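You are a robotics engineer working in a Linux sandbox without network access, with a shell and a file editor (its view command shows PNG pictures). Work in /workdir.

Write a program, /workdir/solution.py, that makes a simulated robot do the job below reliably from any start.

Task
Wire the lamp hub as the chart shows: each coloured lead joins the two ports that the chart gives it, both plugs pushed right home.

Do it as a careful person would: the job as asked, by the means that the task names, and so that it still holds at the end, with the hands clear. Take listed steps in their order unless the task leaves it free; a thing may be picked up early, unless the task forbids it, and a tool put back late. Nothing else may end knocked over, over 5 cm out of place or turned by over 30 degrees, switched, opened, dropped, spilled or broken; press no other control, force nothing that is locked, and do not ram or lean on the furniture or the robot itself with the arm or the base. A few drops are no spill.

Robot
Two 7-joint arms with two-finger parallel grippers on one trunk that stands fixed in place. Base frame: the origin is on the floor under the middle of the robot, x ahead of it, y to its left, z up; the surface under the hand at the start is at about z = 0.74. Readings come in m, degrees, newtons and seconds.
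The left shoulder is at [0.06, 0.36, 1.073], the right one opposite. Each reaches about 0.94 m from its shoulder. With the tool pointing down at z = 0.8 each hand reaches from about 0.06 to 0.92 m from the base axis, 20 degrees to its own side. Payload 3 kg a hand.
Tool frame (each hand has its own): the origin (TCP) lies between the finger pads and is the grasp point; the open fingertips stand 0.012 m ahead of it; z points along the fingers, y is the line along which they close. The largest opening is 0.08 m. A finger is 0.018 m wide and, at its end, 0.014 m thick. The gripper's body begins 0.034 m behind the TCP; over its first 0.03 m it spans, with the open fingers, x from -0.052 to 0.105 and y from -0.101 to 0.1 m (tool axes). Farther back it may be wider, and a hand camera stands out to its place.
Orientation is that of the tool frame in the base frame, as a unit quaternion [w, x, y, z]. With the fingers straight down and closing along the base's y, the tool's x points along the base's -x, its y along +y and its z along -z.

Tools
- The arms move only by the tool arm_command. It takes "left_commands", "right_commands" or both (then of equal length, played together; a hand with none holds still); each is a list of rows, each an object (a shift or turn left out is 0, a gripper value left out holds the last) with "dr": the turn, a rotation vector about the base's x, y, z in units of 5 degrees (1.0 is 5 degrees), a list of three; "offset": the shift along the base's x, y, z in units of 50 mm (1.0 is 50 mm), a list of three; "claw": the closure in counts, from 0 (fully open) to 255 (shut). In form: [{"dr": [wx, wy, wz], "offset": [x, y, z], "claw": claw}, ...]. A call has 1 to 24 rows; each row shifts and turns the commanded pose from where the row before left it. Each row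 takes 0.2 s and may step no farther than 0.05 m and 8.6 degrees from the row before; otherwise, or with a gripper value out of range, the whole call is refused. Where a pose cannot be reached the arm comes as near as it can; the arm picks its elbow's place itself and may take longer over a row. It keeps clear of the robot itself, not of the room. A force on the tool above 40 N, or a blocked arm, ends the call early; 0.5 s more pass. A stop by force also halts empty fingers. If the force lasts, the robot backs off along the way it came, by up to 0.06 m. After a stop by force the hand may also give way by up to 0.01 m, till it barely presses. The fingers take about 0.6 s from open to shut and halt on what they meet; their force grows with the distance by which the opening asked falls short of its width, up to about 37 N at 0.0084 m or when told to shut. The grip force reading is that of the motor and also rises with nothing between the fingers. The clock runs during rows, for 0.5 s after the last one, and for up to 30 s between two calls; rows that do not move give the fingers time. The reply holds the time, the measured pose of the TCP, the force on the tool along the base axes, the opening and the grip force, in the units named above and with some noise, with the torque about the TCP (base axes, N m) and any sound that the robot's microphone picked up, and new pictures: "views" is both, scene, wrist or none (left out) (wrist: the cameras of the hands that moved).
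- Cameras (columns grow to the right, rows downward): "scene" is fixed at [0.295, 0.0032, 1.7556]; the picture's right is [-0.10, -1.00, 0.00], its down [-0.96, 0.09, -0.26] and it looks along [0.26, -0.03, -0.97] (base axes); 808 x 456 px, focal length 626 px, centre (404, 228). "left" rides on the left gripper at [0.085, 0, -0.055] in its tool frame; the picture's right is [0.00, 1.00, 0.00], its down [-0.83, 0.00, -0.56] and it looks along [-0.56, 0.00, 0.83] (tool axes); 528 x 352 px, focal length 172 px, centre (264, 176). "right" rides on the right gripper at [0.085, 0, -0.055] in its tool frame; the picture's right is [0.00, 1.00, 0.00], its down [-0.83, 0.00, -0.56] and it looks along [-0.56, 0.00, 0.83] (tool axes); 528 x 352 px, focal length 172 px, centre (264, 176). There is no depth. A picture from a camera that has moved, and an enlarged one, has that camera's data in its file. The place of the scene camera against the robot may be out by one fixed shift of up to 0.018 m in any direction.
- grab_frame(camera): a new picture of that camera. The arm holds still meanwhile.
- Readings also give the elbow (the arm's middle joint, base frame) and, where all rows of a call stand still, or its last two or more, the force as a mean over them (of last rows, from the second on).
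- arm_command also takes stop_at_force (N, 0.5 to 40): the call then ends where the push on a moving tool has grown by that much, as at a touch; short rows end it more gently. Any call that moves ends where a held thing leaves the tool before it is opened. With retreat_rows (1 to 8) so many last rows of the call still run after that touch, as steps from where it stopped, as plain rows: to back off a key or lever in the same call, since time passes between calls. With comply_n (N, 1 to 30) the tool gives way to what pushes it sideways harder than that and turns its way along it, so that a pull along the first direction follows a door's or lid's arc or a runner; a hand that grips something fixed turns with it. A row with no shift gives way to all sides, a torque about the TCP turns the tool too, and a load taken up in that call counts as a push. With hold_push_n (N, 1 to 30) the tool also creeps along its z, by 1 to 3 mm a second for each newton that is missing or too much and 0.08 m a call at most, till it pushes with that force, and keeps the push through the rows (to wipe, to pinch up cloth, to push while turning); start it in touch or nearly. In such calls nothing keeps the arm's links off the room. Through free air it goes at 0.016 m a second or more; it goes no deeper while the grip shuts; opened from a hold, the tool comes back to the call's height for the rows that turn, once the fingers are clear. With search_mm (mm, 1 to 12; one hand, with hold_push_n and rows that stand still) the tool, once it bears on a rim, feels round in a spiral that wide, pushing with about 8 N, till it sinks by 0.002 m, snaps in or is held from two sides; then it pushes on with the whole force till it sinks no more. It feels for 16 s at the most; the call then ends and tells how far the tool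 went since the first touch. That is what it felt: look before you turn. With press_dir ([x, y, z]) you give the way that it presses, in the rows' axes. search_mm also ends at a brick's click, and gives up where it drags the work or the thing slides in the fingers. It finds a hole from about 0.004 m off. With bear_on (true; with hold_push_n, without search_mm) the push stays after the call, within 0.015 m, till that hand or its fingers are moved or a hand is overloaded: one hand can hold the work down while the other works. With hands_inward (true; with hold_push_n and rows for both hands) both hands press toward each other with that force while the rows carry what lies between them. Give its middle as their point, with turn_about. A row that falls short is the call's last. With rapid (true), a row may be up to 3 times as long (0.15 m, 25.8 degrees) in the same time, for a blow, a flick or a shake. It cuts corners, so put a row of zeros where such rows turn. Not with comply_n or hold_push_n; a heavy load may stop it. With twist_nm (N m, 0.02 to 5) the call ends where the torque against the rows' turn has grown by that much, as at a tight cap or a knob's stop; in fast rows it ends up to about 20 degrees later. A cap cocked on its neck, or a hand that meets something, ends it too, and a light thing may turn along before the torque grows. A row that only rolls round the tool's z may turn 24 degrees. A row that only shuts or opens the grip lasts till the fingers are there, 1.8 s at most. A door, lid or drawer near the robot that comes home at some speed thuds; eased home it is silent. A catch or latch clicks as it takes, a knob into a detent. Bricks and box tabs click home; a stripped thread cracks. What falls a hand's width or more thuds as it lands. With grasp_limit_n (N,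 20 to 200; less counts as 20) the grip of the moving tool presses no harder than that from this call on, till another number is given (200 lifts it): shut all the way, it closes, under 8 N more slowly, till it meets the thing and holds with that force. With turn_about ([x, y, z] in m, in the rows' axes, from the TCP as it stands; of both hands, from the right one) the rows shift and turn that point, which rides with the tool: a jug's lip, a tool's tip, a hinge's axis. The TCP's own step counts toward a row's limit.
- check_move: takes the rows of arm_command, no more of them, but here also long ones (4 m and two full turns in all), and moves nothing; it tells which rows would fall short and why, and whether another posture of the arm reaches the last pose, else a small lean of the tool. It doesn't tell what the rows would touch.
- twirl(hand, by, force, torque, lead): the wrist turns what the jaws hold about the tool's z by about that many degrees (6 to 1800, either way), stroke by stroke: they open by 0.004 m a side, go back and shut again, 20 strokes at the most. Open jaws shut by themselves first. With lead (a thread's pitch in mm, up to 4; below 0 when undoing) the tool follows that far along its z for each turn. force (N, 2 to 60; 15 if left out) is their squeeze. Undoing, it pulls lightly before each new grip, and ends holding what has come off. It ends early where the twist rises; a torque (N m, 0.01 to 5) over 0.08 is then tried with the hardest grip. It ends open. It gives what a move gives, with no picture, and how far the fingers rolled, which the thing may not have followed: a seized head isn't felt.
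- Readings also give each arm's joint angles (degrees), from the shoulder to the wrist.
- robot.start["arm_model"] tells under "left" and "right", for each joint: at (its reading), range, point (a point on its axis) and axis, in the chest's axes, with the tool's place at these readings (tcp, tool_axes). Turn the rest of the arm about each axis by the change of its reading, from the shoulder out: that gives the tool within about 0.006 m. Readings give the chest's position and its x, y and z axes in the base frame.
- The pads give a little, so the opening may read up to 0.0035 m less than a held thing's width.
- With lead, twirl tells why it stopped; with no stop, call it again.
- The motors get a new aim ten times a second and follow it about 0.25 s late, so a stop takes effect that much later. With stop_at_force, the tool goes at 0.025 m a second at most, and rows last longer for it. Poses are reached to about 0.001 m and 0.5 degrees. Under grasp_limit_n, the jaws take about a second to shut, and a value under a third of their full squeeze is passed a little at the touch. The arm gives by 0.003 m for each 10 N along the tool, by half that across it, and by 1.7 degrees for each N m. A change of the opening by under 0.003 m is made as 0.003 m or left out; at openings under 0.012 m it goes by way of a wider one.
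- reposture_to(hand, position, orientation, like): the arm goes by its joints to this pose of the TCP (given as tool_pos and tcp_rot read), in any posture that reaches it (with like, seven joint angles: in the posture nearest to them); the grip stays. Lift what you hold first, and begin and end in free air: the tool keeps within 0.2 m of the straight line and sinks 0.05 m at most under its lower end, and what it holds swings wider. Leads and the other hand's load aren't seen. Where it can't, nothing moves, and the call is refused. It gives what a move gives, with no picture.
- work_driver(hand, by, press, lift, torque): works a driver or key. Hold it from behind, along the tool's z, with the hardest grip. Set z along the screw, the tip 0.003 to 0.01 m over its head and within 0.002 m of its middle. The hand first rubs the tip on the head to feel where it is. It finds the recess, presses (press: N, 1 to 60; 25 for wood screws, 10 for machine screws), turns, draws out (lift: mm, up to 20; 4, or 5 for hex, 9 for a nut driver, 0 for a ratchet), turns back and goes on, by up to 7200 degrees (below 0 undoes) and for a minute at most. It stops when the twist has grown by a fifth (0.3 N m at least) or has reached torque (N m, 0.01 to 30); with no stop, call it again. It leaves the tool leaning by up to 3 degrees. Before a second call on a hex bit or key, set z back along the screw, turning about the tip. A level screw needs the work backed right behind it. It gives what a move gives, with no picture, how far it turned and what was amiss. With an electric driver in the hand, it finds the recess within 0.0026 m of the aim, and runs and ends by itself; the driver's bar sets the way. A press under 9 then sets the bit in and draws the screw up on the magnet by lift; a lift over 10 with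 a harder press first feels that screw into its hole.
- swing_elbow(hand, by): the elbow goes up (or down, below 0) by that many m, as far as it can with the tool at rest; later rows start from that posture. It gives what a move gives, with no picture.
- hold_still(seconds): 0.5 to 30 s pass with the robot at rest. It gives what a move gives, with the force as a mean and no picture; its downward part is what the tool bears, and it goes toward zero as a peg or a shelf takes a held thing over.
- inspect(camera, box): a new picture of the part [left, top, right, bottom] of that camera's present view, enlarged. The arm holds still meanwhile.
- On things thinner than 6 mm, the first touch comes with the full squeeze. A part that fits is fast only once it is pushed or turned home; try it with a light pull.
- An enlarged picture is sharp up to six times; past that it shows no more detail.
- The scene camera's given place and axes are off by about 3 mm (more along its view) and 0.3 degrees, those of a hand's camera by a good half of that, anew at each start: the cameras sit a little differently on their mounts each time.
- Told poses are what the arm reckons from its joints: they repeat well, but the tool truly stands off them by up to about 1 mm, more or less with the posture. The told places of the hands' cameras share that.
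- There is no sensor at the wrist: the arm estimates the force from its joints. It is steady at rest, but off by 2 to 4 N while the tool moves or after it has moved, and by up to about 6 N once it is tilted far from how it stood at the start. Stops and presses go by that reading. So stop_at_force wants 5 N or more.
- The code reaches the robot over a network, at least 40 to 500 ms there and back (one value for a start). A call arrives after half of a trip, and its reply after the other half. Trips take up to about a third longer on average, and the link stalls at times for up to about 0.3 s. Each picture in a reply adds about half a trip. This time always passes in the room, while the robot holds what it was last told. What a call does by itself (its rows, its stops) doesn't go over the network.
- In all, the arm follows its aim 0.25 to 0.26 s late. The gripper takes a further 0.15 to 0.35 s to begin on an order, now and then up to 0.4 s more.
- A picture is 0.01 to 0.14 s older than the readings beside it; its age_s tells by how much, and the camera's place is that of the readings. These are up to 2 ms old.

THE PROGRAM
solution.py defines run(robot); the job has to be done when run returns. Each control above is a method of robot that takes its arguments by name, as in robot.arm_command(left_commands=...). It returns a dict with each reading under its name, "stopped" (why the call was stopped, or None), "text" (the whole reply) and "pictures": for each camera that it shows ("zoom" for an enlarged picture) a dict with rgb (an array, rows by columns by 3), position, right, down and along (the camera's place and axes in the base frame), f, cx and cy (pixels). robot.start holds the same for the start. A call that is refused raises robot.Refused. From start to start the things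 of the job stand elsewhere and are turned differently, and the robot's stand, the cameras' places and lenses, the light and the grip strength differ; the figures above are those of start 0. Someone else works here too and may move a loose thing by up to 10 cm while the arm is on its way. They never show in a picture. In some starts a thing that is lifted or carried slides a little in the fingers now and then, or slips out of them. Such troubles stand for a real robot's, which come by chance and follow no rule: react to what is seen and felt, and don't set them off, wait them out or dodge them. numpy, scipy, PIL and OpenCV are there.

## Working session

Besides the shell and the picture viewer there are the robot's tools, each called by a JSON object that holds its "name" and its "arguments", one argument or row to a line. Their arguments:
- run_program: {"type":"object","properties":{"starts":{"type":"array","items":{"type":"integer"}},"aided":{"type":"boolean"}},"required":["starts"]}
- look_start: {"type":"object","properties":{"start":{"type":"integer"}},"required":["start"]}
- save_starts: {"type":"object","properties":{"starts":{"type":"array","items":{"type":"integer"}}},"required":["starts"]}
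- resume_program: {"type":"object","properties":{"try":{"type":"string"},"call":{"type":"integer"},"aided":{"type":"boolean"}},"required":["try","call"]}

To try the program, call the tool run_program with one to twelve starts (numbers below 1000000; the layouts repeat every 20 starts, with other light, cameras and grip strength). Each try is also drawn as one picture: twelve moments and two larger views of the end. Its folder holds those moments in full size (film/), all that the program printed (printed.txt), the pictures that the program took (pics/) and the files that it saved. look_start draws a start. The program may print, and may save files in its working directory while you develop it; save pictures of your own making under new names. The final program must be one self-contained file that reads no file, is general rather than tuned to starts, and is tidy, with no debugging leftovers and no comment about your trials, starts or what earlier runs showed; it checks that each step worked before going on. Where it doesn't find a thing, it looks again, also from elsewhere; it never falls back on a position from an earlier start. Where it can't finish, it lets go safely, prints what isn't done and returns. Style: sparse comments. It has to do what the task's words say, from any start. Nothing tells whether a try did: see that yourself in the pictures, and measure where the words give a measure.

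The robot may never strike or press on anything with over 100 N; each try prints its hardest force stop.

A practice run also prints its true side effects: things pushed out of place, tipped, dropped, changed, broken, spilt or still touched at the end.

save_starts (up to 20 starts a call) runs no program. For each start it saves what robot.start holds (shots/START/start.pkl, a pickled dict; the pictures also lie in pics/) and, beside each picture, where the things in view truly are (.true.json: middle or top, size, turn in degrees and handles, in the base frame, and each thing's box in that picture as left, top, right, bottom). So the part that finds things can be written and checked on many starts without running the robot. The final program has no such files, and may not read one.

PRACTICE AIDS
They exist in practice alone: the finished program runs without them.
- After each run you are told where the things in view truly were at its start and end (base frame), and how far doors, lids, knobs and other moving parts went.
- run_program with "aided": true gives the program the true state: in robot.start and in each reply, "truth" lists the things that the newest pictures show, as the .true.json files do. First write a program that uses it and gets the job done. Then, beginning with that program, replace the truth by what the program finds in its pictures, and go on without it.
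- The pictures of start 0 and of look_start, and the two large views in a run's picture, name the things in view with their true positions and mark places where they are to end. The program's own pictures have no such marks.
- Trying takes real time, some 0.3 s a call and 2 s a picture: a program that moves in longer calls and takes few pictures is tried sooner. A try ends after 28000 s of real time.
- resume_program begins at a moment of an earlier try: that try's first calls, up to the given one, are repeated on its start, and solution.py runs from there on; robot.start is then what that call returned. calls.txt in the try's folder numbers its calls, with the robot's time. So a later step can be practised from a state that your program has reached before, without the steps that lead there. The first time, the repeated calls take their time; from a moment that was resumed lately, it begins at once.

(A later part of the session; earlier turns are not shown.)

{"name": "run_program", "arguments": {
  "starts": [200,201,202,203,204,205,206,207,208,209,210,211]
}}

```text
start 200: the program ran to its end; ended at 1874 s after 958 calls; force stops 1, the hardest at 40 N; side effects: none; picture: runs/019_start200/film.png
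truly, at the start (base frame, m): yellow lead middle [0.444, -0.178, 0.752]; yellow jack plug middle [0.57, -0.152, 0.755], turned -89.0 degrees; yellow jack plug middle [0.571, -0.2, 0.755], turned -89.0 degrees; blue lead middle [0.438, 0.262, 0.752]; blue jack plug middle [0.564, 0.288, 0.755], turned -89.0 degrees; blue jack plug middle [0.564, 0.24, 0.755], turned -89.0 degrees; purple lead middle [0.448, -0.398, 0.752]; purple jack plug middle [0.573, -0.372, 0.755], turned -89.0 degrees; purple jack plug middle [0.574, -0.42, 0.755], turned -89.0 degrees; green lead middle [0.441, 0.042, 0.752]; green jack plug middle [0.567, 0.068, 0.755], turned -89.0 degrees; green jack plug middle [0.568, 0.02, 0.755], turned -89.0 degrees; orange lead middle [0.439, 0.152, 0.752]; orange jack plug middle [0.565, 0.178, 0.755], turned -89.0 degrees; orange jack plug middle [0.566, 0.13, 0.755], turned -89.0 degrees; white lead middle [0.446, -0.288, 0.752]
truly, at the end (base frame, m): yellow lead middle [0.511, 0.138, 0.774]; yellow jack plug middle [0.621, 0.194, 0.786], turned 91.0 degrees; yellow jack plug middle [0.622, 0.084, 0.786], turned -90.0 degrees; blue lead middle [0.548, -0.091, 0.779]; blue jack plug middle [0.623, 0.044, 0.786], turned -89.0 degrees; blue jack plug middle [0.626, -0.226, 0.786], turned 90.0 degrees; purple lead middle [0.53, 0.119, 0.789]; purple jack plug middle [0.623, 0.004, 0.786], turned 90.0 degrees; purple jack plug middle [0.62, 0.234, 0.786], turned -89.0 degrees; green lead middle [0.528, -0.148, 0.778]; green jack plug middle [0.627, -0.266, 0.786], turned -90.0 degrees; green jack plug middle [0.623, -0.036, 0.786], turned -88.0 degrees; orange lead middle [0.533, 0.063, 0.776]; orange jack plug middle [0.624, -0.076, 0.786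], turned -90.0 degrees; orange jack plug middle [0.621, 0.154, 0.786], turned 90.0 degrees; white lead middle [0.518, -0.244, 0.766]
All leads are wired as the chart shows.

start 201: the program ran to its end; ended at 1569 s after 949 calls; force stops 1, the hardest at 40 N; side effects: none; picture: runs/019_start201/film.png
truly, at the start (base frame, m): yellow lead middle [0.49, -0.093, 0.752]; yellow jack plug middle [0.616, -0.07, 0.755], turned -90.0 degrees; yellow jack plug middle [0.616, -0.118, 0.755], turned -90.0 degrees; blue lead middle [0.493, 0.347, 0.752]; blue jack plug middle [0.619, 0.37, 0.755], turned -90.0 degrees; blue jack plug middle [0.619, 0.322, 0.755], turned -90.0 degrees; purple lead middle [0.488, -0.313, 0.752]; purple jack plug middle [0.615, -0.29, 0.755], turned -90.0 degrees; purple jack plug middle [0.615, -0.338, 0.755], turned -90.0 degrees; green lead middle [0.492, 0.127, 0.752]; green jack plug middle [0.618, 0.15, 0.755], turned -90.0 degrees; green jack plug middle [0.617, 0.102, 0.755], turned -90.0 degrees; orange lead middle [0.492, 0.237, 0.752]; orange jack plug middle [0.618, 0.26, 0.755], turned -90.0 degrees; orange jack plug middle [0.618, 0.212, 0.755], turned -90.0 degrees; white lead middle [0.489, -0.203, 0.752]
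truly, at the end (base frame, m): yellow lead middle [0.56, 0.214, 0.775]; yellow jack plug middle [0.672, 0.276, 0.786], turned 90.0 degrees; yellow jack plug middle [0.672, 0.166, 0.786], turned -91.0 degrees; blue lead middle [0.602, -0.009, 0.784]; blue jack plug middle [0.672, 0.126, 0.786], turned -90.0 degrees; blue jack plug middle [0.669, -0.144, 0.786], turned 89.0 degrees; purple lead middle [0.582, 0.195, 0.791]; purple jack plug middle [0.671, 0.086, 0.786], turned 90.0 degrees; purple jack plug middle [0.672, 0.316, 0.786], turned 90.0 degrees; green lead middle [0.57, -0.064, 0.779]; green jack plug middle [0.669, -0.184, 0.786], turned -91.0 degrees; green jack plug middle [0.671, 0.046, 0.786], turned -90.0 degrees; orange lead middle [0.573, 0.136, 0.781]; orange jack plug middle [0.67, 0.006, 0.786], turned -91.0 degrees; orange jack plug middle [0.672, 0.236, 0.786], turned 90.0 degrees; white lead middle [0.561, -0.161, 0.767]
All leads are wired as the chart shows.

start 202: the program ran to its end; ended at 1805 s after 1061 calls; force stops 0; side effects: none; picture: runs/019_start202/film.png
truly, at the start (base frame, m): yellow lead middle [0.393, -0.038, 0.752]; yellow jack plug middle [0.519, -0.013, 0.755], turned -90.0 degrees; yellow jack plug middle [0.519, -0.061, 0.755], turned -90.0 degrees; blue lead middle [0.39, 0.402, 0.752]; blue jack plug middle [0.517, 0.427, 0.755], turned -90.0 degrees; blue jack plug middle [0.517, 0.379, 0.755], turned -90.0 degrees; purple lead middle [0.394, -0.258, 0.752]; purple jack plug middle [0.52, -0.233, 0.755], turned -90.0 degrees; purple jack plug middle [0.52, -0.281, 0.755], turned -90.0 degrees; green lead middle [0.392, 0.182, 0.752]; green jack plug middle [0.518, 0.207,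 0.755], turned -90.0 degrees; green jack plug middle [0.518, 0.159, 0.755], turned -90.0 degrees; orange lead middle [0.391, 0.292, 0.752]; orange jack plug middle [0.517, 0.317, 0.755], turned -90.0 degrees; orange jack plug middle [0.517, 0.269, 0.755], turned -90.0 degrees; white lead middle [0.394, -0.148, 0.752]
truly, at the end (base frame, m): yellow lead middle [0.459, 0.279, 0.772]; yellow jack plug middle [0.571, 0.334, 0.786], turned 91.0 degrees; yellow jack plug middle [0.571, 0.224, 0.786], turned -90.0 degrees; blue lead middle [0.491, 0.054, 0.781]; blue jack plug middle [0.571, 0.184, 0.786], turned -89.0 degrees; blue jack plug middle [0.572, -0.086, 0.786], turned 89.0 degrees; purple lead middle [0.487, 0.26, 0.774]; purple jack plug middle [0.571, 0.144, 0.786], turned 90.0 degrees; purple jack plug middle [0.571, 0.374, 0.786], turned 90.0 degrees; green lead middle [0.474, -0.007, 0.778]; green jack plug middle [0.572, -0.126, 0.786], turned -90.0 degrees; green jack plug middle [0.571, 0.104, 0.786], turned -89.0 degrees; orange lead middle [0.503, 0.176, 0.781]; orange jack plug middle [0.571, 0.064, 0.786], turned -90.0 degrees; orange jack plug middle [0.57, 0.294, 0.786], turned -86.0 degrees; white lead middle [0.464, -0.106, 0.766]
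All leads are wired as the chart shows.

start 203: the program ran to its end; ended at 1546 s after 968 calls; force stops 0; side effects: none; picture: runs/019_start203/film.png
truly, at the start (base frame, m): yellow lead middle [0.391, -0.192, 0.752]; yellow jack plug middle [0.517, -0.167, 0.755], turned -89.0 degrees; yellow jack plug middle [0.517, -0.215, 0.755], turned -90.0 degrees; blue lead middle [0.387, 0.248, 0.752]; blue jack plug middle [0.513, 0.273, 0.755], turned -89.0 degrees; blue jack plug middle [0.514, 0.225, 0.755], turned -90.0 degrees; purple lead middle [0.393, -0.412, 0.752]; purple jack plug middle [0.519, -0.387, 0.755], turned -89.0 degrees; purple jack plug middle [0.519, -0.435, 0.755], turned -90.0 degrees; green lead middle [0.389, 0.028, 0.752]; green jack plug middle [0.515, 0.053, 0.755], turned -89.0 degrees; green jack plug middle [0.516, 0.005, 0.755], turned -90.0 degrees; orange lead middle [0.388, 0.138, 0.752]; orange jack plug middle [0.514, 0.163, 0.755], turned -89.0 degrees; orange jack plug middle [0.515, 0.115, 0.755], turned -90.0 degrees; white lead middle [0.392, -0.302, 0.752]
truly, at the end (base frame, m): yellow lead middle [0.456, 0.119, 0.779]; yellow jack plug middle [0.568, 0.179, 0.786], turned 91.0 degrees; yellow jack plug middle [0.568, 0.069, 0.786], turned -90.0 degrees; blue lead middle [0.493, -0.104, 0.779]; blue jack plug middle [0.569, 0.029, 0.786], turned -89.0 degrees; blue jack plug middle [0.571, -0.241, 0.786], turned 90.0 degrees; purple lead middle [0.477, 0.097, 0.788]; purple jack plug middle [0.569, -0.011, 0.786], turned 90.0 degrees; purple jack plug middle [0.567, 0.219, 0.786], turned 90.0 degrees; green lead middle [0.473, -0.162, 0.778]; green jack plug middle [0.571, -0.281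, 0.786], turned -90.0 degrees; green jack plug middle [0.569, -0.051, 0.786], turned -89.0 degrees; orange lead middle [0.471, 0.038, 0.78]; orange jack plug middle [0.57, -0.091, 0.786], turned -90.0 degrees; orange jack plug middle [0.569, 0.139, 0.786], turned 90.0 degrees; white lead middle [0.463, -0.26, 0.766]
All leads are wired as the chart shows.

start 204: the program ran to its end; ended at 1658 s after 925 calls; force stops 0; side effects: none; picture: runs/019_start204/film.png
truly, at the start (base frame, m): yellow lead middle [0.444, -0.035, 0.752]; yellow jack plug middle [0.57, -0.011, 0.755], turned -90.0 degrees; yellow jack plug middle [0.57, -0.059, 0.755], turned -90.0 degrees; blue lead middle [0.442, 0.405, 0.752]; blue jack plug middle [0.568, 0.429, 0.755], turned -90.0 degrees; blue jack plug middle [0.568, 0.381, 0.755], turned -90.0 degrees; purple lead middle [0.445, -0.255, 0.752]; purple jack plug middle [0.571, -0.231, 0.755], turned -90.0 degrees; purple jack plug middle [0.571, -0.279, 0.755], turned -90.0 degrees; green lead middle [0.443, 0.185, 0.752]; green jack plug middle [0.569, 0.209, 0.755], turned -90.0 degrees; green jack plug middle [0.569, 0.161, 0.755], turned -90.0 degrees; orange lead middle [0.442, 0.295, 0.752]; orange jack plug middle [0.568, 0.319, 0.755], turned -90.0 degrees; orange jack plug middle [0.569, 0.271, 0.755], turned -90.0 degrees; white lead middle [0.445, -0.145, 0.752]
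truly, at the end (base frame, m): yellow lead middle [0.513, 0.274, 0.774]; yellow jack plug middle [0.623, 0.336, 0.786], turned 91.0 degrees; yellow jack plug middle [0.623, 0.227, 0.786], turned -90.0 degrees; blue lead middle [0.556, 0.05, 0.785]; blue jack plug middle [0.624, 0.186, 0.786], turned -89.0 degrees; blue jack plug middle [0.626, -0.083, 0.786], turned 90.0 degrees; purple jack plug middle [0.624, 0.147, 0.786], turned 90.0 degrees; green lead middle [0.526, -0.005, 0.778]; green jack plug middle [0.626, -0.123, 0.786], turned -90.0 degrees; green jack plug middle [0.625, 0.106, 0.786], turned -89.0 degrees; orange lead middle [0.52, 0.191, 0.779]; orange jack plug middle [0.625, 0.067, 0.786], turned -90.0 degrees; orange jack plug middle [0.623, 0.296, 0.786], turned 90.0 degrees; white lead middle [0.517, -0.101, 0.767]; white jack plug middle [0.625, 0.026, 0.786], turned -89.0 degrees; white jack plug middle [0.626, -0.228, 0.786], turned -90.0 degrees
All leads are wired as the chart shows.

start 205: the program ran to its end; ended at 1446 s after 896 calls; force stops 1, the hardest at 40 N; side effects: none; picture: runs/019_start205/film.png
truly, at the start (base frame, m): yellow lead middle [0.39, -0.147, 0.752]; yellow jack plug middle [0.516, -0.124, 0.755], turned -90.0 degrees; yellow jack plug middle [0.516, -0.172, 0.755], turned -91.0 degrees; blue lead middle [0.394, 0.293, 0.752]; blue jack plug middle [0.52, 0.316, 0.755], turned -90.0 degrees; blue jack plug middle [0.52, 0.268, 0.755], turned -91.0 degrees; purple lead middle [0.388, -0.367, 0.752]; purple jack plug middle [0.514, -0.344, 0.755], turned -90.0 degrees; purple jack plug middle [0.514, -0.392, 0.755], turned -91.0 degrees; green lead middle [0.392, 0.073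, 0.752]; green jack plug middle [0.518, 0.096, 0.755], turned -90.0 degrees; green jack plug middle [0.518, 0.048, 0.755], turned -91.0 degrees; orange lead middle [0.393, 0.183, 0.752]; orange jack plug middle [0.519, 0.206, 0.755], turned -90.0 degrees; orange jack plug middle [0.519, 0.158, 0.755], turned -91.0 degrees; white lead middle [0.389, -0.257, 0.752]
truly, at the end (base frame, m): yellow lead middle [0.462, 0.163, 0.775]; yellow jack plug middle [0.573, 0.222, 0.786], turned 90.0 degrees; yellow jack plug middle [0.572, 0.112, 0.786], turned -91.0 degrees; blue lead middle [0.493, -0.06, 0.78]; blue jack plug middle [0.571, 0.072, 0.786], turned -90.0 degrees; blue jack plug middle [0.57, -0.198, 0.786], turned 89.0 degrees; purple lead middle [0.489, 0.153, 0.782]; purple jack plug middle [0.572, 0.032, 0.786], turned 89.0 degrees; purple jack plug middle [0.574, 0.262, 0.786], turned 89.0 degrees; green lead middle [0.471, -0.118, 0.778]; green jack plug middle [0.568, -0.238, 0.786], turned -91.0 degrees; green jack plug middle [0.571, -0.008, 0.786], turned -90.0 degrees; orange lead middle [0.469, 0.078, 0.779]; orange jack plug middle [0.571, -0.048, 0.786], turned -91.0 degrees; orange jack plug middle [0.573, 0.182, 0.786], turned 90.0 degrees; white lead middle [0.46, -0.216, 0.767]
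All leads are wired as the chart shows.

start 206: the program ran to its end; ended at 1648 s after 955 calls; force stops 0; side effects: none; picture: runs/019_start206/film.png
truly, at the start (base frame, m): yellow lead middle [0.494, -0.03, 0.752]; yellow jack plug middle [0.619, -0.004, 0.755], turned -89.0 degrees; yellow jack plug middle [0.62, -0.052, 0.755], turned -89.0 degrees; blue lead middle [0.488, 0.41, 0.752]; blue jack plug middle [0.613, 0.436, 0.755], turned -89.0 degrees; blue jack plug middle [0.614, 0.388, 0.755], turned -89.0 degrees; purple lead middle [0.497, -0.25, 0.752]; purple jack plug middle [0.622, -0.224, 0.755], turned -89.0 degrees; purple jack plug middle [0.623, -0.272, 0.755], turned -89.0 degrees; green lead middle [0.491, 0.19, 0.752]; green jack plug middle [0.616, 0.216, 0.755], turned -89.0 degrees; green jack plug middle [0.617, 0.168, 0.755], turned -89.0 degrees; orange lead middle [0.489, 0.3, 0.752]; orange jack plug middle [0.615, 0.326, 0.755], turned -89.0 degrees; orange jack plug middle [0.616, 0.278, 0.755], turned -89.0 degrees; white lead middle [0.495, -0.14, 0.752]
truly, at the end (base frame, m): yellow lead middle [0.559, 0.282, 0.774]; yellow jack plug middle [0.669, 0.343, 0.786], turned 91.0 degrees; yellow jack plug middle [0.671, 0.233, 0.786], turned -90.0 degrees; blue lead middle [0.6, 0.057, 0.784]; blue jack plug middle [0.671, 0.193, 0.786], turned -88.0 degrees; blue jack plug middle [0.676, -0.077, 0.786], turned 90.0 degrees; purple lead middle [0.588, 0.271, 0.788]; purple jack plug middle [0.672, 0.153, 0.786], turned 90.0 degrees; purple jack plug middle [0.669, 0.383, 0.786], turned 91.0 degrees; green lead middle [0.59, -0.005, 0.771]; green jack plug middle [0.673, 0.113, 0.786],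 turned -88.0 degrees; green jack plug middle [0.677, -0.117, 0.786], turned -89.0 degrees; orange lead middle [0.577, 0.203, 0.783]; orange jack plug middle [0.674, 0.073, 0.786], turned -90.0 degrees; orange jack plug middle [0.67, 0.303, 0.786], turned 91.0 degrees; white lead middle [0.568, -0.098, 0.766]
All leads are wired as the chart shows.

start 207: the program ran to its end; ended at 1754 s after 975 calls; force stops 1, the hardest at 40 N; side effects: none; picture: runs/019_start207/film.png
truly, at the start (base frame, m): yellow lead middle [0.498, -0.126, 0.752]; yellow jack plug middle [0.624, -0.102, 0.755], turned -90.0 degrees; yellow jack plug middle [0.625, -0.149, 0.755], turned -90.0 degrees; blue lead middle [0.496, 0.314, 0.752]; blue jack plug middle [0.622, 0.339, 0.755], turned -90.0 degrees; blue jack plug middle [0.623, 0.291, 0.755], turned -90.0 degrees; purple lead middle [0.499, -0.346, 0.752]; purple jack plug middle [0.625, -0.321, 0.755], turned -90.0 degrees; purple jack plug middle [0.626, -0.369, 0.755], turned -90.0 degrees; green lead middle [0.498, 0.094, 0.752]; green jack plug middle [0.623, 0.119, 0.755], turned -90.0 degrees; green jack plug middle [0.624, 0.071, 0.755], turned -90.0 degrees; orange lead middle [0.497, 0.204, 0.752]; orange jack plug middle [0.623, 0.228, 0.755], turned -90.0 degrees; orange jack plug middle [0.623, 0.181, 0.755], turned -90.0 degrees; white lead middle [0.499, -0.236, 0.752]
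truly, at the end (base frame, m): yellow lead middle [0.567, 0.184, 0.776]; yellow jack plug middle [0.679, 0.245, 0.786], turned 91.0 degrees; yellow jack plug middle [0.679, 0.135, 0.786], turned -90.0 degrees; blue lead middle [0.61, -0.042, 0.784]; blue jack plug middle [0.68, 0.094, 0.786], turned -89.0 degrees; blue jack plug middle [0.68, -0.175, 0.786], turned 90.0 degrees; purple lead middle [0.589, 0.162, 0.79]; purple jack plug middle [0.68, 0.055, 0.786], turned 90.0 degrees; purple jack plug middle [0.678, 0.285, 0.786], turned 90.0 degrees; green lead middle [0.579, -0.096, 0.779]; green jack plug middle [0.679, -0.215, 0.786], turned -91.0 degrees; green jack plug middle [0.679, 0.014, 0.786], turned -89.0 degrees; orange lead middle [0.581, 0.104, 0.78]; orange jack plug middle [0.68, -0.025, 0.786], turned -91.0 degrees; orange jack plug middle [0.679, 0.205, 0.786], turned 90.0 degrees; white lead middle [0.572, -0.192, 0.767]
All leads are wired as the chart shows.

start 208: the program ran to its end; ended at 1469 s after 924 calls; force stops 0; side effects: none; picture: runs/019_start208/film.png
truly, at the start (base frame, m): yellow lead middle [0.487, -0.097, 0.752]; yellow jack plug middle [0.614, -0.073, 0.755], turned -90.0 degrees; yellow jack plug middle [0.613, -0.121, 0.755], turned -90.0 degrees; blue lead middle [0.488, 0.343, 0.752]; blue jack plug middle [0.614, 0.367, 0.755], turned -90.0 degrees; blue jack plug middle [0.614, 0.319, 0.755], turned -90.0 degrees; purple lead middle [0.487, -0.317, 0.752]; purple jack plug middle [0.613, -0.293, 0.755], turned -90.0 degrees; purple jack plug middle [0.613, -0.341, 0.755], turned -90.0 degrees; green lead middle [0.488, 0.123, 0.752]; green jack plug middle [0.614, 0.147, 0.755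], turned -90.0 degrees; green jack plug middle [0.614, 0.099, 0.755], turned -90.0 degrees; orange lead middle [0.488, 0.233, 0.752]; orange jack plug middle [0.614, 0.257, 0.755], turned -90.0 degrees; orange jack plug middle [0.614, 0.209, 0.755], turned -90.0 degrees; white lead middle [0.487, -0.207, 0.752]
truly, at the end (base frame, m): yellow lead middle [0.558, 0.211, 0.773]; yellow jack plug middle [0.669, 0.273, 0.786], turned 91.0 degrees; yellow jack plug middle [0.669, 0.163, 0.786], turned -91.0 degrees; blue lead middle [0.599, -0.013, 0.785]; blue jack plug middle [0.669, 0.123, 0.786], turned -89.0 degrees; blue jack plug middle [0.667, -0.147, 0.786], turned 89.0 degrees; purple lead middle [0.587, 0.204, 0.784]; purple jack plug middle [0.669, 0.083, 0.786], turned 89.0 degrees; purple jack plug middle [0.67, 0.313, 0.786], turned 90.0 degrees; green lead middle [0.57, -0.068, 0.778]; green jack plug middle [0.668, -0.187, 0.786], turned -91.0 degrees; green jack plug middle [0.669, 0.043, 0.786], turned -89.0 degrees; orange lead middle [0.566, 0.129, 0.78]; orange jack plug middle [0.668, 0.003, 0.786], turned -91.0 degrees; orange jack plug middle [0.669, 0.233, 0.786], turned 90.0 degrees; white lead middle [0.559, -0.166, 0.766]
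All leads are wired as the chart shows.

start 209: the program ran to its end; ended at 2274 s after 2012 calls; force stops 0; side effects: none; picture: runs/019_start209/film.png
truly, at the start (base frame, m): yellow lead middle [0.39, 0.004, 0.752]; yellow jack plug middle [0.516, 0.028, 0.755], turned -90.0 degrees; yellow jack plug middle [0.517, -0.02, 0.755], turned -90.0 degrees; blue lead middle [0.389, 0.444, 0.752]; blue jack plug middle [0.515, 0.468, 0.755], turned -90.0 degrees; blue jack plug middle [0.515, 0.42, 0.755], turned -90.0 degrees; purple lead middle [0.391, -0.216, 0.752]; purple jack plug middle [0.517, -0.192, 0.755], turned -90.0 degrees; purple jack plug middle [0.517, -0.24, 0.755], turned -90.0 degrees; green lead middle [0.39, 0.224, 0.752]; green jack plug middle [0.515, 0.248, 0.755], turned -90.0 degrees; green jack plug middle [0.516, 0.2, 0.755], turned -90.0 degrees; orange lead middle [0.389, 0.334, 0.752]; orange jack plug middle [0.515, 0.358, 0.755], turned -90.0 degrees; orange jack plug middle [0.515, 0.31, 0.755], turned -90.0 degrees; white lead middle [0.391, -0.106, 0.752]
truly, at the end (base frame, m): yellow lead middle [0.455, 0.32, 0.775]; yellow jack plug middle [0.565, 0.375, 0.786], turned 91.0 degrees; yellow jack plug middle [0.567, 0.265, 0.786], turned -90.0 degrees; blue lead middle [0.389, 0.444, 0.752]; blue jack plug middle [0.516, 0.469, 0.755], turned -90.0 degrees; blue jack plug middle [0.515, 0.42, 0.755], turned -90.0 degrees; purple lead middle [0.392, -0.216, 0.752]; purple jack plug middle [0.519, -0.191, 0.755], turned -90.0 degrees; purple jack plug middle [0.519, -0.24, 0.755], turned -89.0 degrees; green lead middle [0.472, 0.032, 0.777]; green jack plug middle [0.568, -0.085, 0.786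], turned -90.0 degrees; green jack plug middle [0.566, 0.145, 0.786], turned -89.0 degrees; orange lead middle [0.409, 0.181, 0.779]; orange jack plug middle [0.567, 0.105, 0.786], turned -90.0 degrees; orange jack plug middle [0.445, 0.314, 0.756], turned 138.0 degrees; white lead middle [0.406, 0.034, 0.757]
Not wired: blue, green, orange, purple, red, white, yellow

start 210: the program ran to its end; ended at 2173 s after 1166 calls; force stops 1, the hardest at 40 N; side effects: none; picture: runs/019_start210/film.png
truly, at the start (base frame, m): yellow lead middle [0.396, -0.177, 0.752]; yellow jack plug middle [0.523, -0.153, 0.755], turned -90.0 degrees; yellow jack plug middle [0.523, -0.201, 0.755], turned -90.0 degrees; blue lead middle [0.397, 0.263, 0.752]; blue jack plug middle [0.523, 0.287, 0.755], turned -90.0 degrees; blue jack plug middle [0.523, 0.239, 0.755], turned -90.0 degrees; purple lead middle [0.396, -0.397, 0.752]; purple jack plug middle [0.522, -0.373, 0.755], turned -90.0 degrees; purple jack plug middle [0.522, -0.421, 0.755], turned -90.0 degrees; green lead middle [0.397, 0.043, 0.752]; green jack plug middle [0.523, 0.067, 0.755], turned -90.0 degrees; green jack plug middle [0.523, 0.019, 0.755], turned -90.0 degrees; orange lead middle [0.397, 0.153, 0.752]; orange jack plug middle [0.523, 0.177, 0.755], turned -90.0 degrees; orange jack plug middle [0.523, 0.129, 0.755], turned -90.0 degrees; white lead middle [0.397, -0.287, 0.752]
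truly, at the end (base frame, m): yellow lead middle [0.468, 0.128, 0.774]; yellow jack plug middle [0.579, 0.192, 0.786], turned 91.0 degrees; yellow jack plug middle [0.578, 0.083, 0.786], turned -91.0 degrees; blue lead middle [0.528, -0.091, 0.783]; blue jack plug middle [0.579, 0.042, 0.786], turned -90.0 degrees; blue jack plug middle [0.578, -0.228, 0.786], turned 90.0 degrees; purple lead middle [0.51, 0.079, 0.781]; purple jack plug middle [0.579, 0.002, 0.786], turned 92.0 degrees; purple jack plug middle [0.579, 0.232, 0.786], turned 90.0 degrees; green lead middle [0.526, -0.133, 0.781]; green jack plug middle [0.577, -0.267, 0.786], turned -91.0 degrees; green jack plug middle [0.579, -0.038, 0.786], turned -90.0 degrees; orange lead middle [0.47, 0.044, 0.773]; orange jack plug middle [0.578, -0.077, 0.786], turned -91.0 degrees; orange jack plug middle [0.579, 0.152, 0.786], turned 90.0 degrees; white lead middle [0.527, -0.188, 0.791]
All leads are wired as the chart shows.

start 211: the program ran to its end; ended at 1687 s after 983 calls; force stops 0; side effects: none; picture: runs/019_start211/film.png
truly, at the start (base frame, m): yellow lead middle [0.54, -0.062, 0.752]; yellow jack plug middle [0.666, -0.038, 0.755], turned -90.0 degrees; yellow jack plug middle [0.666, -0.086, 0.755], turned -90.0 degrees; blue lead middle [0.539, 0.378, 0.752]; blue jack plug middle [0.665, 0.402, 0.755], turned -90.0 degrees; blue jack plug middle [0.665, 0.354, 0.755], turned -90.0 degrees; purple lead middle [0.541, -0.282, 0.752]; purple jack plug middle [0.667, -0.258, 0.755], turned -90.0 degrees; purple jack plug middle [0.667, -0.306, 0.755], turned -90.0 degrees; green lead middle [0.54, 0.158, 0.752]; green jack plug middle [0.665, 0.182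, 0.755], turned -90.0 degrees; green jack plug middle [0.666, 0.134, 0.755], turned -90.0 degrees; orange lead middle [0.539, 0.268, 0.752]; orange jack plug middle [0.665, 0.292, 0.755], turned -90.0 degrees; orange jack plug middle [0.665, 0.244, 0.755], turned -90.0 degrees; white lead middle [0.541, -0.172, 0.752]
truly, at the end (base frame, m): yellow lead middle [0.606, 0.256, 0.774]; yellow jack plug middle [0.719, 0.308, 0.786], turned 91.0 degrees; yellow jack plug middle [0.721, 0.199, 0.786], turned -90.0 degrees; blue lead middle [0.648, 0.022, 0.789]; blue jack plug middle [0.72, 0.158, 0.786], turned -89.0 degrees; blue jack plug middle [0.721, -0.111, 0.786], turned 90.0 degrees; purple lead middle [0.635, 0.235, 0.791]; purple jack plug middle [0.72, 0.119, 0.786], turned 90.0 degrees; purple jack plug middle [0.72, 0.348, 0.786], turned 91.0 degrees; green lead middle [0.624, -0.034, 0.78]; green jack plug middle [0.721, -0.151, 0.786], turned -90.0 degrees; green jack plug middle [0.72, 0.078, 0.786], turned -89.0 degrees; orange lead middle [0.636, 0.177, 0.778]; orange jack plug middle [0.72, 0.039, 0.786], turned -91.0 degrees; orange jack plug middle [0.72, 0.268, 0.786], turned 90.0 degrees; white lead middle [0.612, -0.129, 0.767]
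All leads are wired as the chart shows.
```

View /workdir/runs/019_start209/film.png

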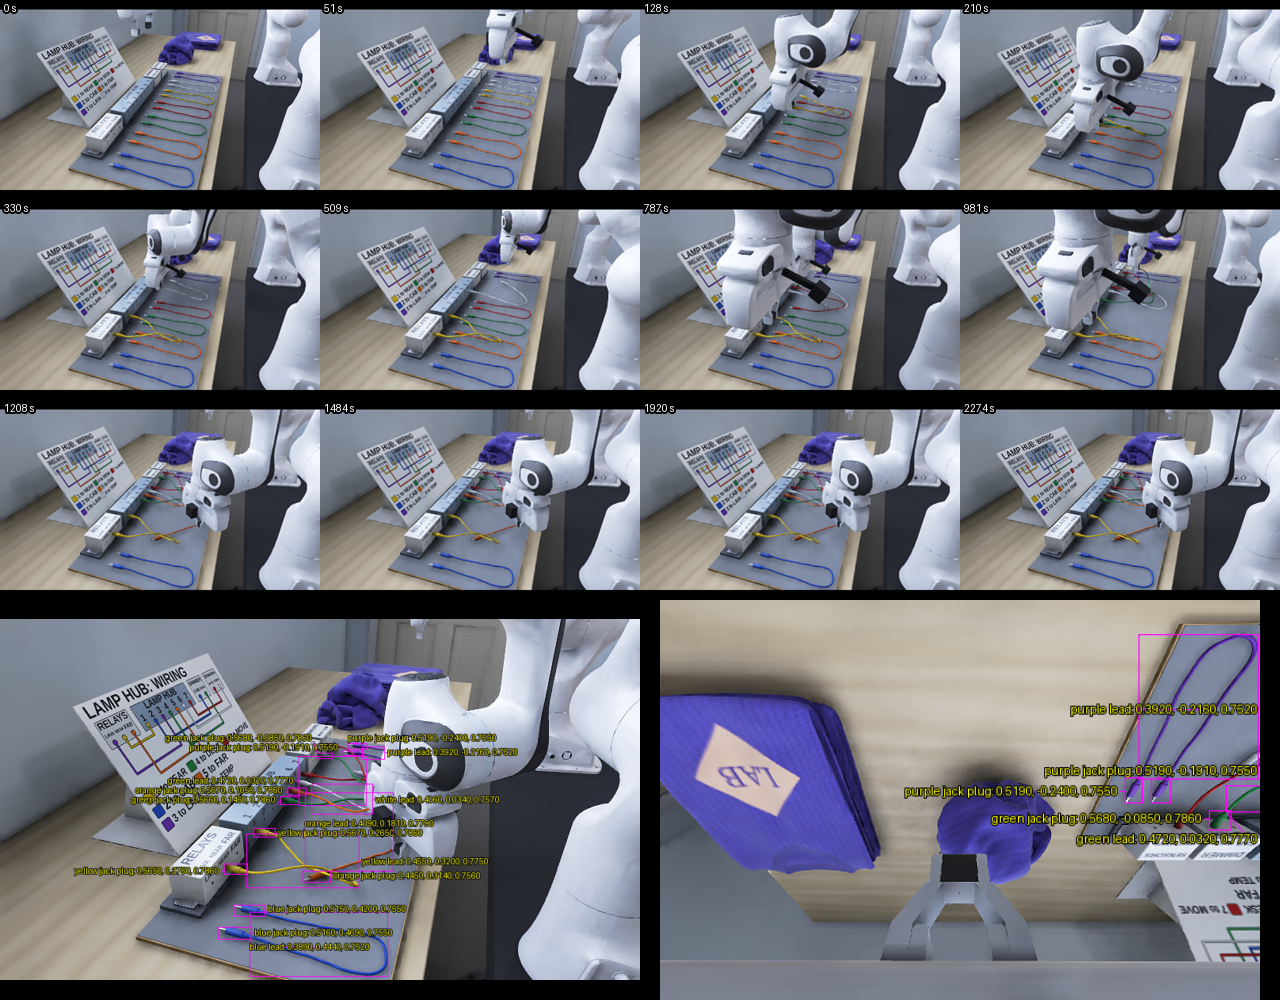

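```bash
cd /workdir; ls runs/019_start209 | head; ls runs/019_start209/pics | wc -l; sed -n '1,3p;555,600p' runs/019_start209/calls.txt | cut -c1-200
```

```text
calls.txt
film
film.png
pics
printed.txt
solution.py
408
1 1.4 s arm_command
2 3.5 s arm_command
3 3.6 s inspect
555 903.4 s arm_command
556 905.1 s arm_command
557 905.2 s inspect
558 906.5 s arm_command
559 908.8 s arm_command
560 909.6 s arm_command
561 910.4 s arm_command
562 911.3 s arm_command
563 912.1 s arm_command
564 913.0 s arm_command
565 913.8 s arm_command
566 914.6 s arm_command
567 915.5 s arm_command
568 916.3 s arm_command
569 918.4 s arm_command
570 921.3 s arm_command
571 922.5 s arm_command
572 923.7 s arm_command
573 924.5 s arm_command
574 925.6 s arm_command
575 925.7 s inspect
576 926.9 s arm_command
577 929.3 s arm_command
578 931.4 s arm_command
579 932.5 s reposture_to
580 932.6 s inspect
581 932.8 s inspect
582 934.7 s arm_command
583 937.1 s arm_command
584 937.2 s inspect
585 937.4 s inspect
586 944.1 s arm_command
587 947.4 s arm_command
588 947.5 s inspect
589 948.9 s arm_command
590 949.0 s inspect
591 950.9 s arm_command
592 951.1 s inspect
593 954.0 s arm_command
594 955.9 s arm_command
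595 956.0 s inspect
596 958.2 s arm_command
597 959.5 s arm_command
598 961.5 s arm_command
599 962.7 s arm_command
600 967.0 s arm_command
```

```bash
cd /workdir; ls runs | tail -20; awk '$2>1050 && $2<1330' runs/019_start209/calls.txt | head -200; head -3 runs/019_start209/calls.txt
```

```text
018_start187
018_start188
018_start190
018_start191
018_start192
018_start193
018_start195
018_start199
019_start200
019_start201
019_start202
019_start203
019_start204
019_start205
019_start206
019_start207
019_start208
019_start209
019_start210
019_start211
650 1051.8 s arm_command
651 1052.9 s arm_command
652 1056.0 s arm_command
653 1057.2 s arm_command
654 1061.8 s arm_command
655 1062.6 s arm_command
656 1064.0 s arm_command
657 1068.4 s arm_command
658 1068.5 s inspect
659 1068.7 s inspect
660 1071.4 s arm_command
661 1073.2 s arm_command
662 1074.3 s reposture_to
663 1074.5 s inspect
664 1074.7 s inspect
665 1080.7 s arm_command
666 1082.8 s arm_command
667 1082.9 s inspect
668 1084.3 s arm_command
669 1084.4 s inspect
670 1085.5 s arm_command
671 1085.7 s inspect
672 1087.9 s arm_command
673 1089.8 s arm_command
674 1089.9 s inspect
675 1092.2 s arm_command
676 1093.2 s arm_command
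677 1095.0 s arm_command
678 1096.3 s arm_command
679 1100.6 s arm_command
680 1112.6 s arm_command
681 1115.3 s arm_command
682 1118.5 s arm_command
683 1120.1 s arm_command
684 1123.1 s arm_command
685 1124.5 s arm_command
686 1126.3 s arm_command
687 1126.4 s inspect
688 1127.6 s arm_command
689 1130.2 s arm_command
690 1131.0 s arm_command
691 1132.1 s arm_command
692 1132.9 s arm_command
693 1133.8 s arm_command
694 1134.6 s arm_command
695 1135.5 s arm_command
696 1136.3 s arm_command
697 1137.2 s arm_command
698 1138.0 s arm_command
699 1138.8 s arm_command
700 1141.7 s arm_command
701 1143.8 s arm_command
702 1145.0 s arm_command
703 1146.3 s arm_command
704 1147.1 s arm_command
705 1148.2 s arm_command
706 1148.3 s inspect
707 1149.5 s arm_command
708 1152.5 s arm_command
709 1154.8 s arm_command
710 1155.0 s inspect
711 1155.2 s inspect
712 1157.1 s arm_command
713 1159.9 s reposture_to
714 1162.5 s arm_command
715 1163.4 s reposture_to
716 1163.5 s inspect
717 1163.7 s inspect
718 1170.0 s arm_command
719 1172.6 s arm_command
720 1172.7 s inspect
721 1174.8 s arm_command
722 1175.0 s inspect
723 1176.9 s arm_command
724 1177.0 s inspect
725 1180.0 s arm_command
726 1180.2 s inspect
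727 1182.2 s arm_command
728 1182.4 s inspect
729 1184.3 s arm_command
730 1184.4 s inspect
731 1187.6 s arm_command
732 1189.5 s arm_command
733 1191.6 s arm_command
734 1192.8 s arm_command
735 1194.7 s arm_command
736 1195.9 s arm_command
737 1199.6 s arm_command
738 1200.8 s arm_command
739 1202.5 s arm_command
740 1203.7 s arm_command
741 1204.6 s arm_command
742 1206.2 s arm_command
743 1207.0 s arm_command
744 1208.5 s arm_command
745 1209.3 s arm_command
746 1210.1 s arm_command
747 1211.0 s arm_command
748 1211.8 s arm_command
749 1212.7 s arm_command
750 1213.5 s arm_command
751 1214.3 s arm_command
752 1215.2 s arm_command
753 1216.0 s arm_command
754 1216.8 s arm_command
755 1217.7 s arm_command
756 1218.5 s arm_command
757 1219.4 s arm_command
758 1220.2 s arm_command
759 1221.1 s arm_command
760 1221.9 s arm_command
761 1222.8 s arm_command
762 1223.7 s arm_command
763 1224.5 s arm_command
764 1225.3 s arm_command
765 1226.2 s arm_command
766 1227.0 s arm_command
767 1227.8 s arm_command
768 1228.7 s arm_command
769 1229.5 s arm_command
770 1230.4 s arm_command
771 1231.2 s arm_command
772 1232.0 s arm_command
773 1232.9 s arm_command
774 1233.7 s arm_command
775 1234.5 s arm_command
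776 1235.4 s arm_command
777 1236.2 s arm_command
778 1237.1 s arm_command
779 1237.9 s arm_command
780 1238.8 s arm_command
781 1239.6 s arm_command
782 1240.4 s arm_command
783 1241.3 s arm_command
784 1242.1 s arm_command
785 1243.0 s arm_command
786 1243.8 s arm_command
787 1244.6 s arm_command
788 1245.5 s arm_command
789 1246.3 s arm_command
790 1247.1 s arm_command
791 1248.0 s arm_command
792 1248.8 s arm_command
793 1249.7 s arm_command
794 1250.5 s arm_command
795 1251.3 s arm_command
796 1252.2 s arm_command
797 1253.0 s arm_command
798 1253.9 s arm_command
799 1254.7 s arm_command
800 1255.5 s arm_command
801 1256.4 s arm_command
802 1257.2 s arm_command
803 1258.1 s arm_command
804 1258.9 s arm_command
805 1259.7 s arm_command
806 1260.6 s arm_command
807 1261.4 s arm_command
808 1262.3 s arm_command
809 1263.1 s arm_command
810 1264.0 s arm_command
811 1264.8 s arm_command
812 1265.6 s arm_command
813 1266.5 s arm_command
814 1267.3 s arm_command
815 1268.1 s arm_command
816 1269.0 s arm_command
817 1269.8 s arm_command
818 1270.6 s arm_command
819 1271.5 s arm_command
820 1272.3 s arm_command
821 1273.2 s arm_command
822 1274.0 s arm_command
823 1274.8 s arm_command
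824 1275.7 s arm_command
825 1276.5 s arm_command
826 1277.3 s arm_command
827 1278.2 s arm_command
828 1279.0 s arm_command
829 1279.8 s arm_command
830 1280.7 s arm_command
831 1281.5 s arm_command
832 1282.4 s arm_command
833 1283.2 s arm_command
834 1284.0 s arm_command
835 1284.9 s arm_command
836 1285.7 s arm_command
837 1286.6 s arm_command
838 1287.4 s arm_command
839 1288.2 s arm_command
840 1289.1 s arm_command
841 1289.9 s arm_command
842 1290.8 s arm_command
843 1291.6 s arm_command
844 1292.5 s arm_command
845 1293.3 s arm_command
846 1294.1 s arm_command
847 1295.0 s arm_command
848 1295.8 s arm_command
849 1296.6 s arm_command
1 1.4 s arm_command
2 3.5 s arm_command
3 3.6 s inspect
```

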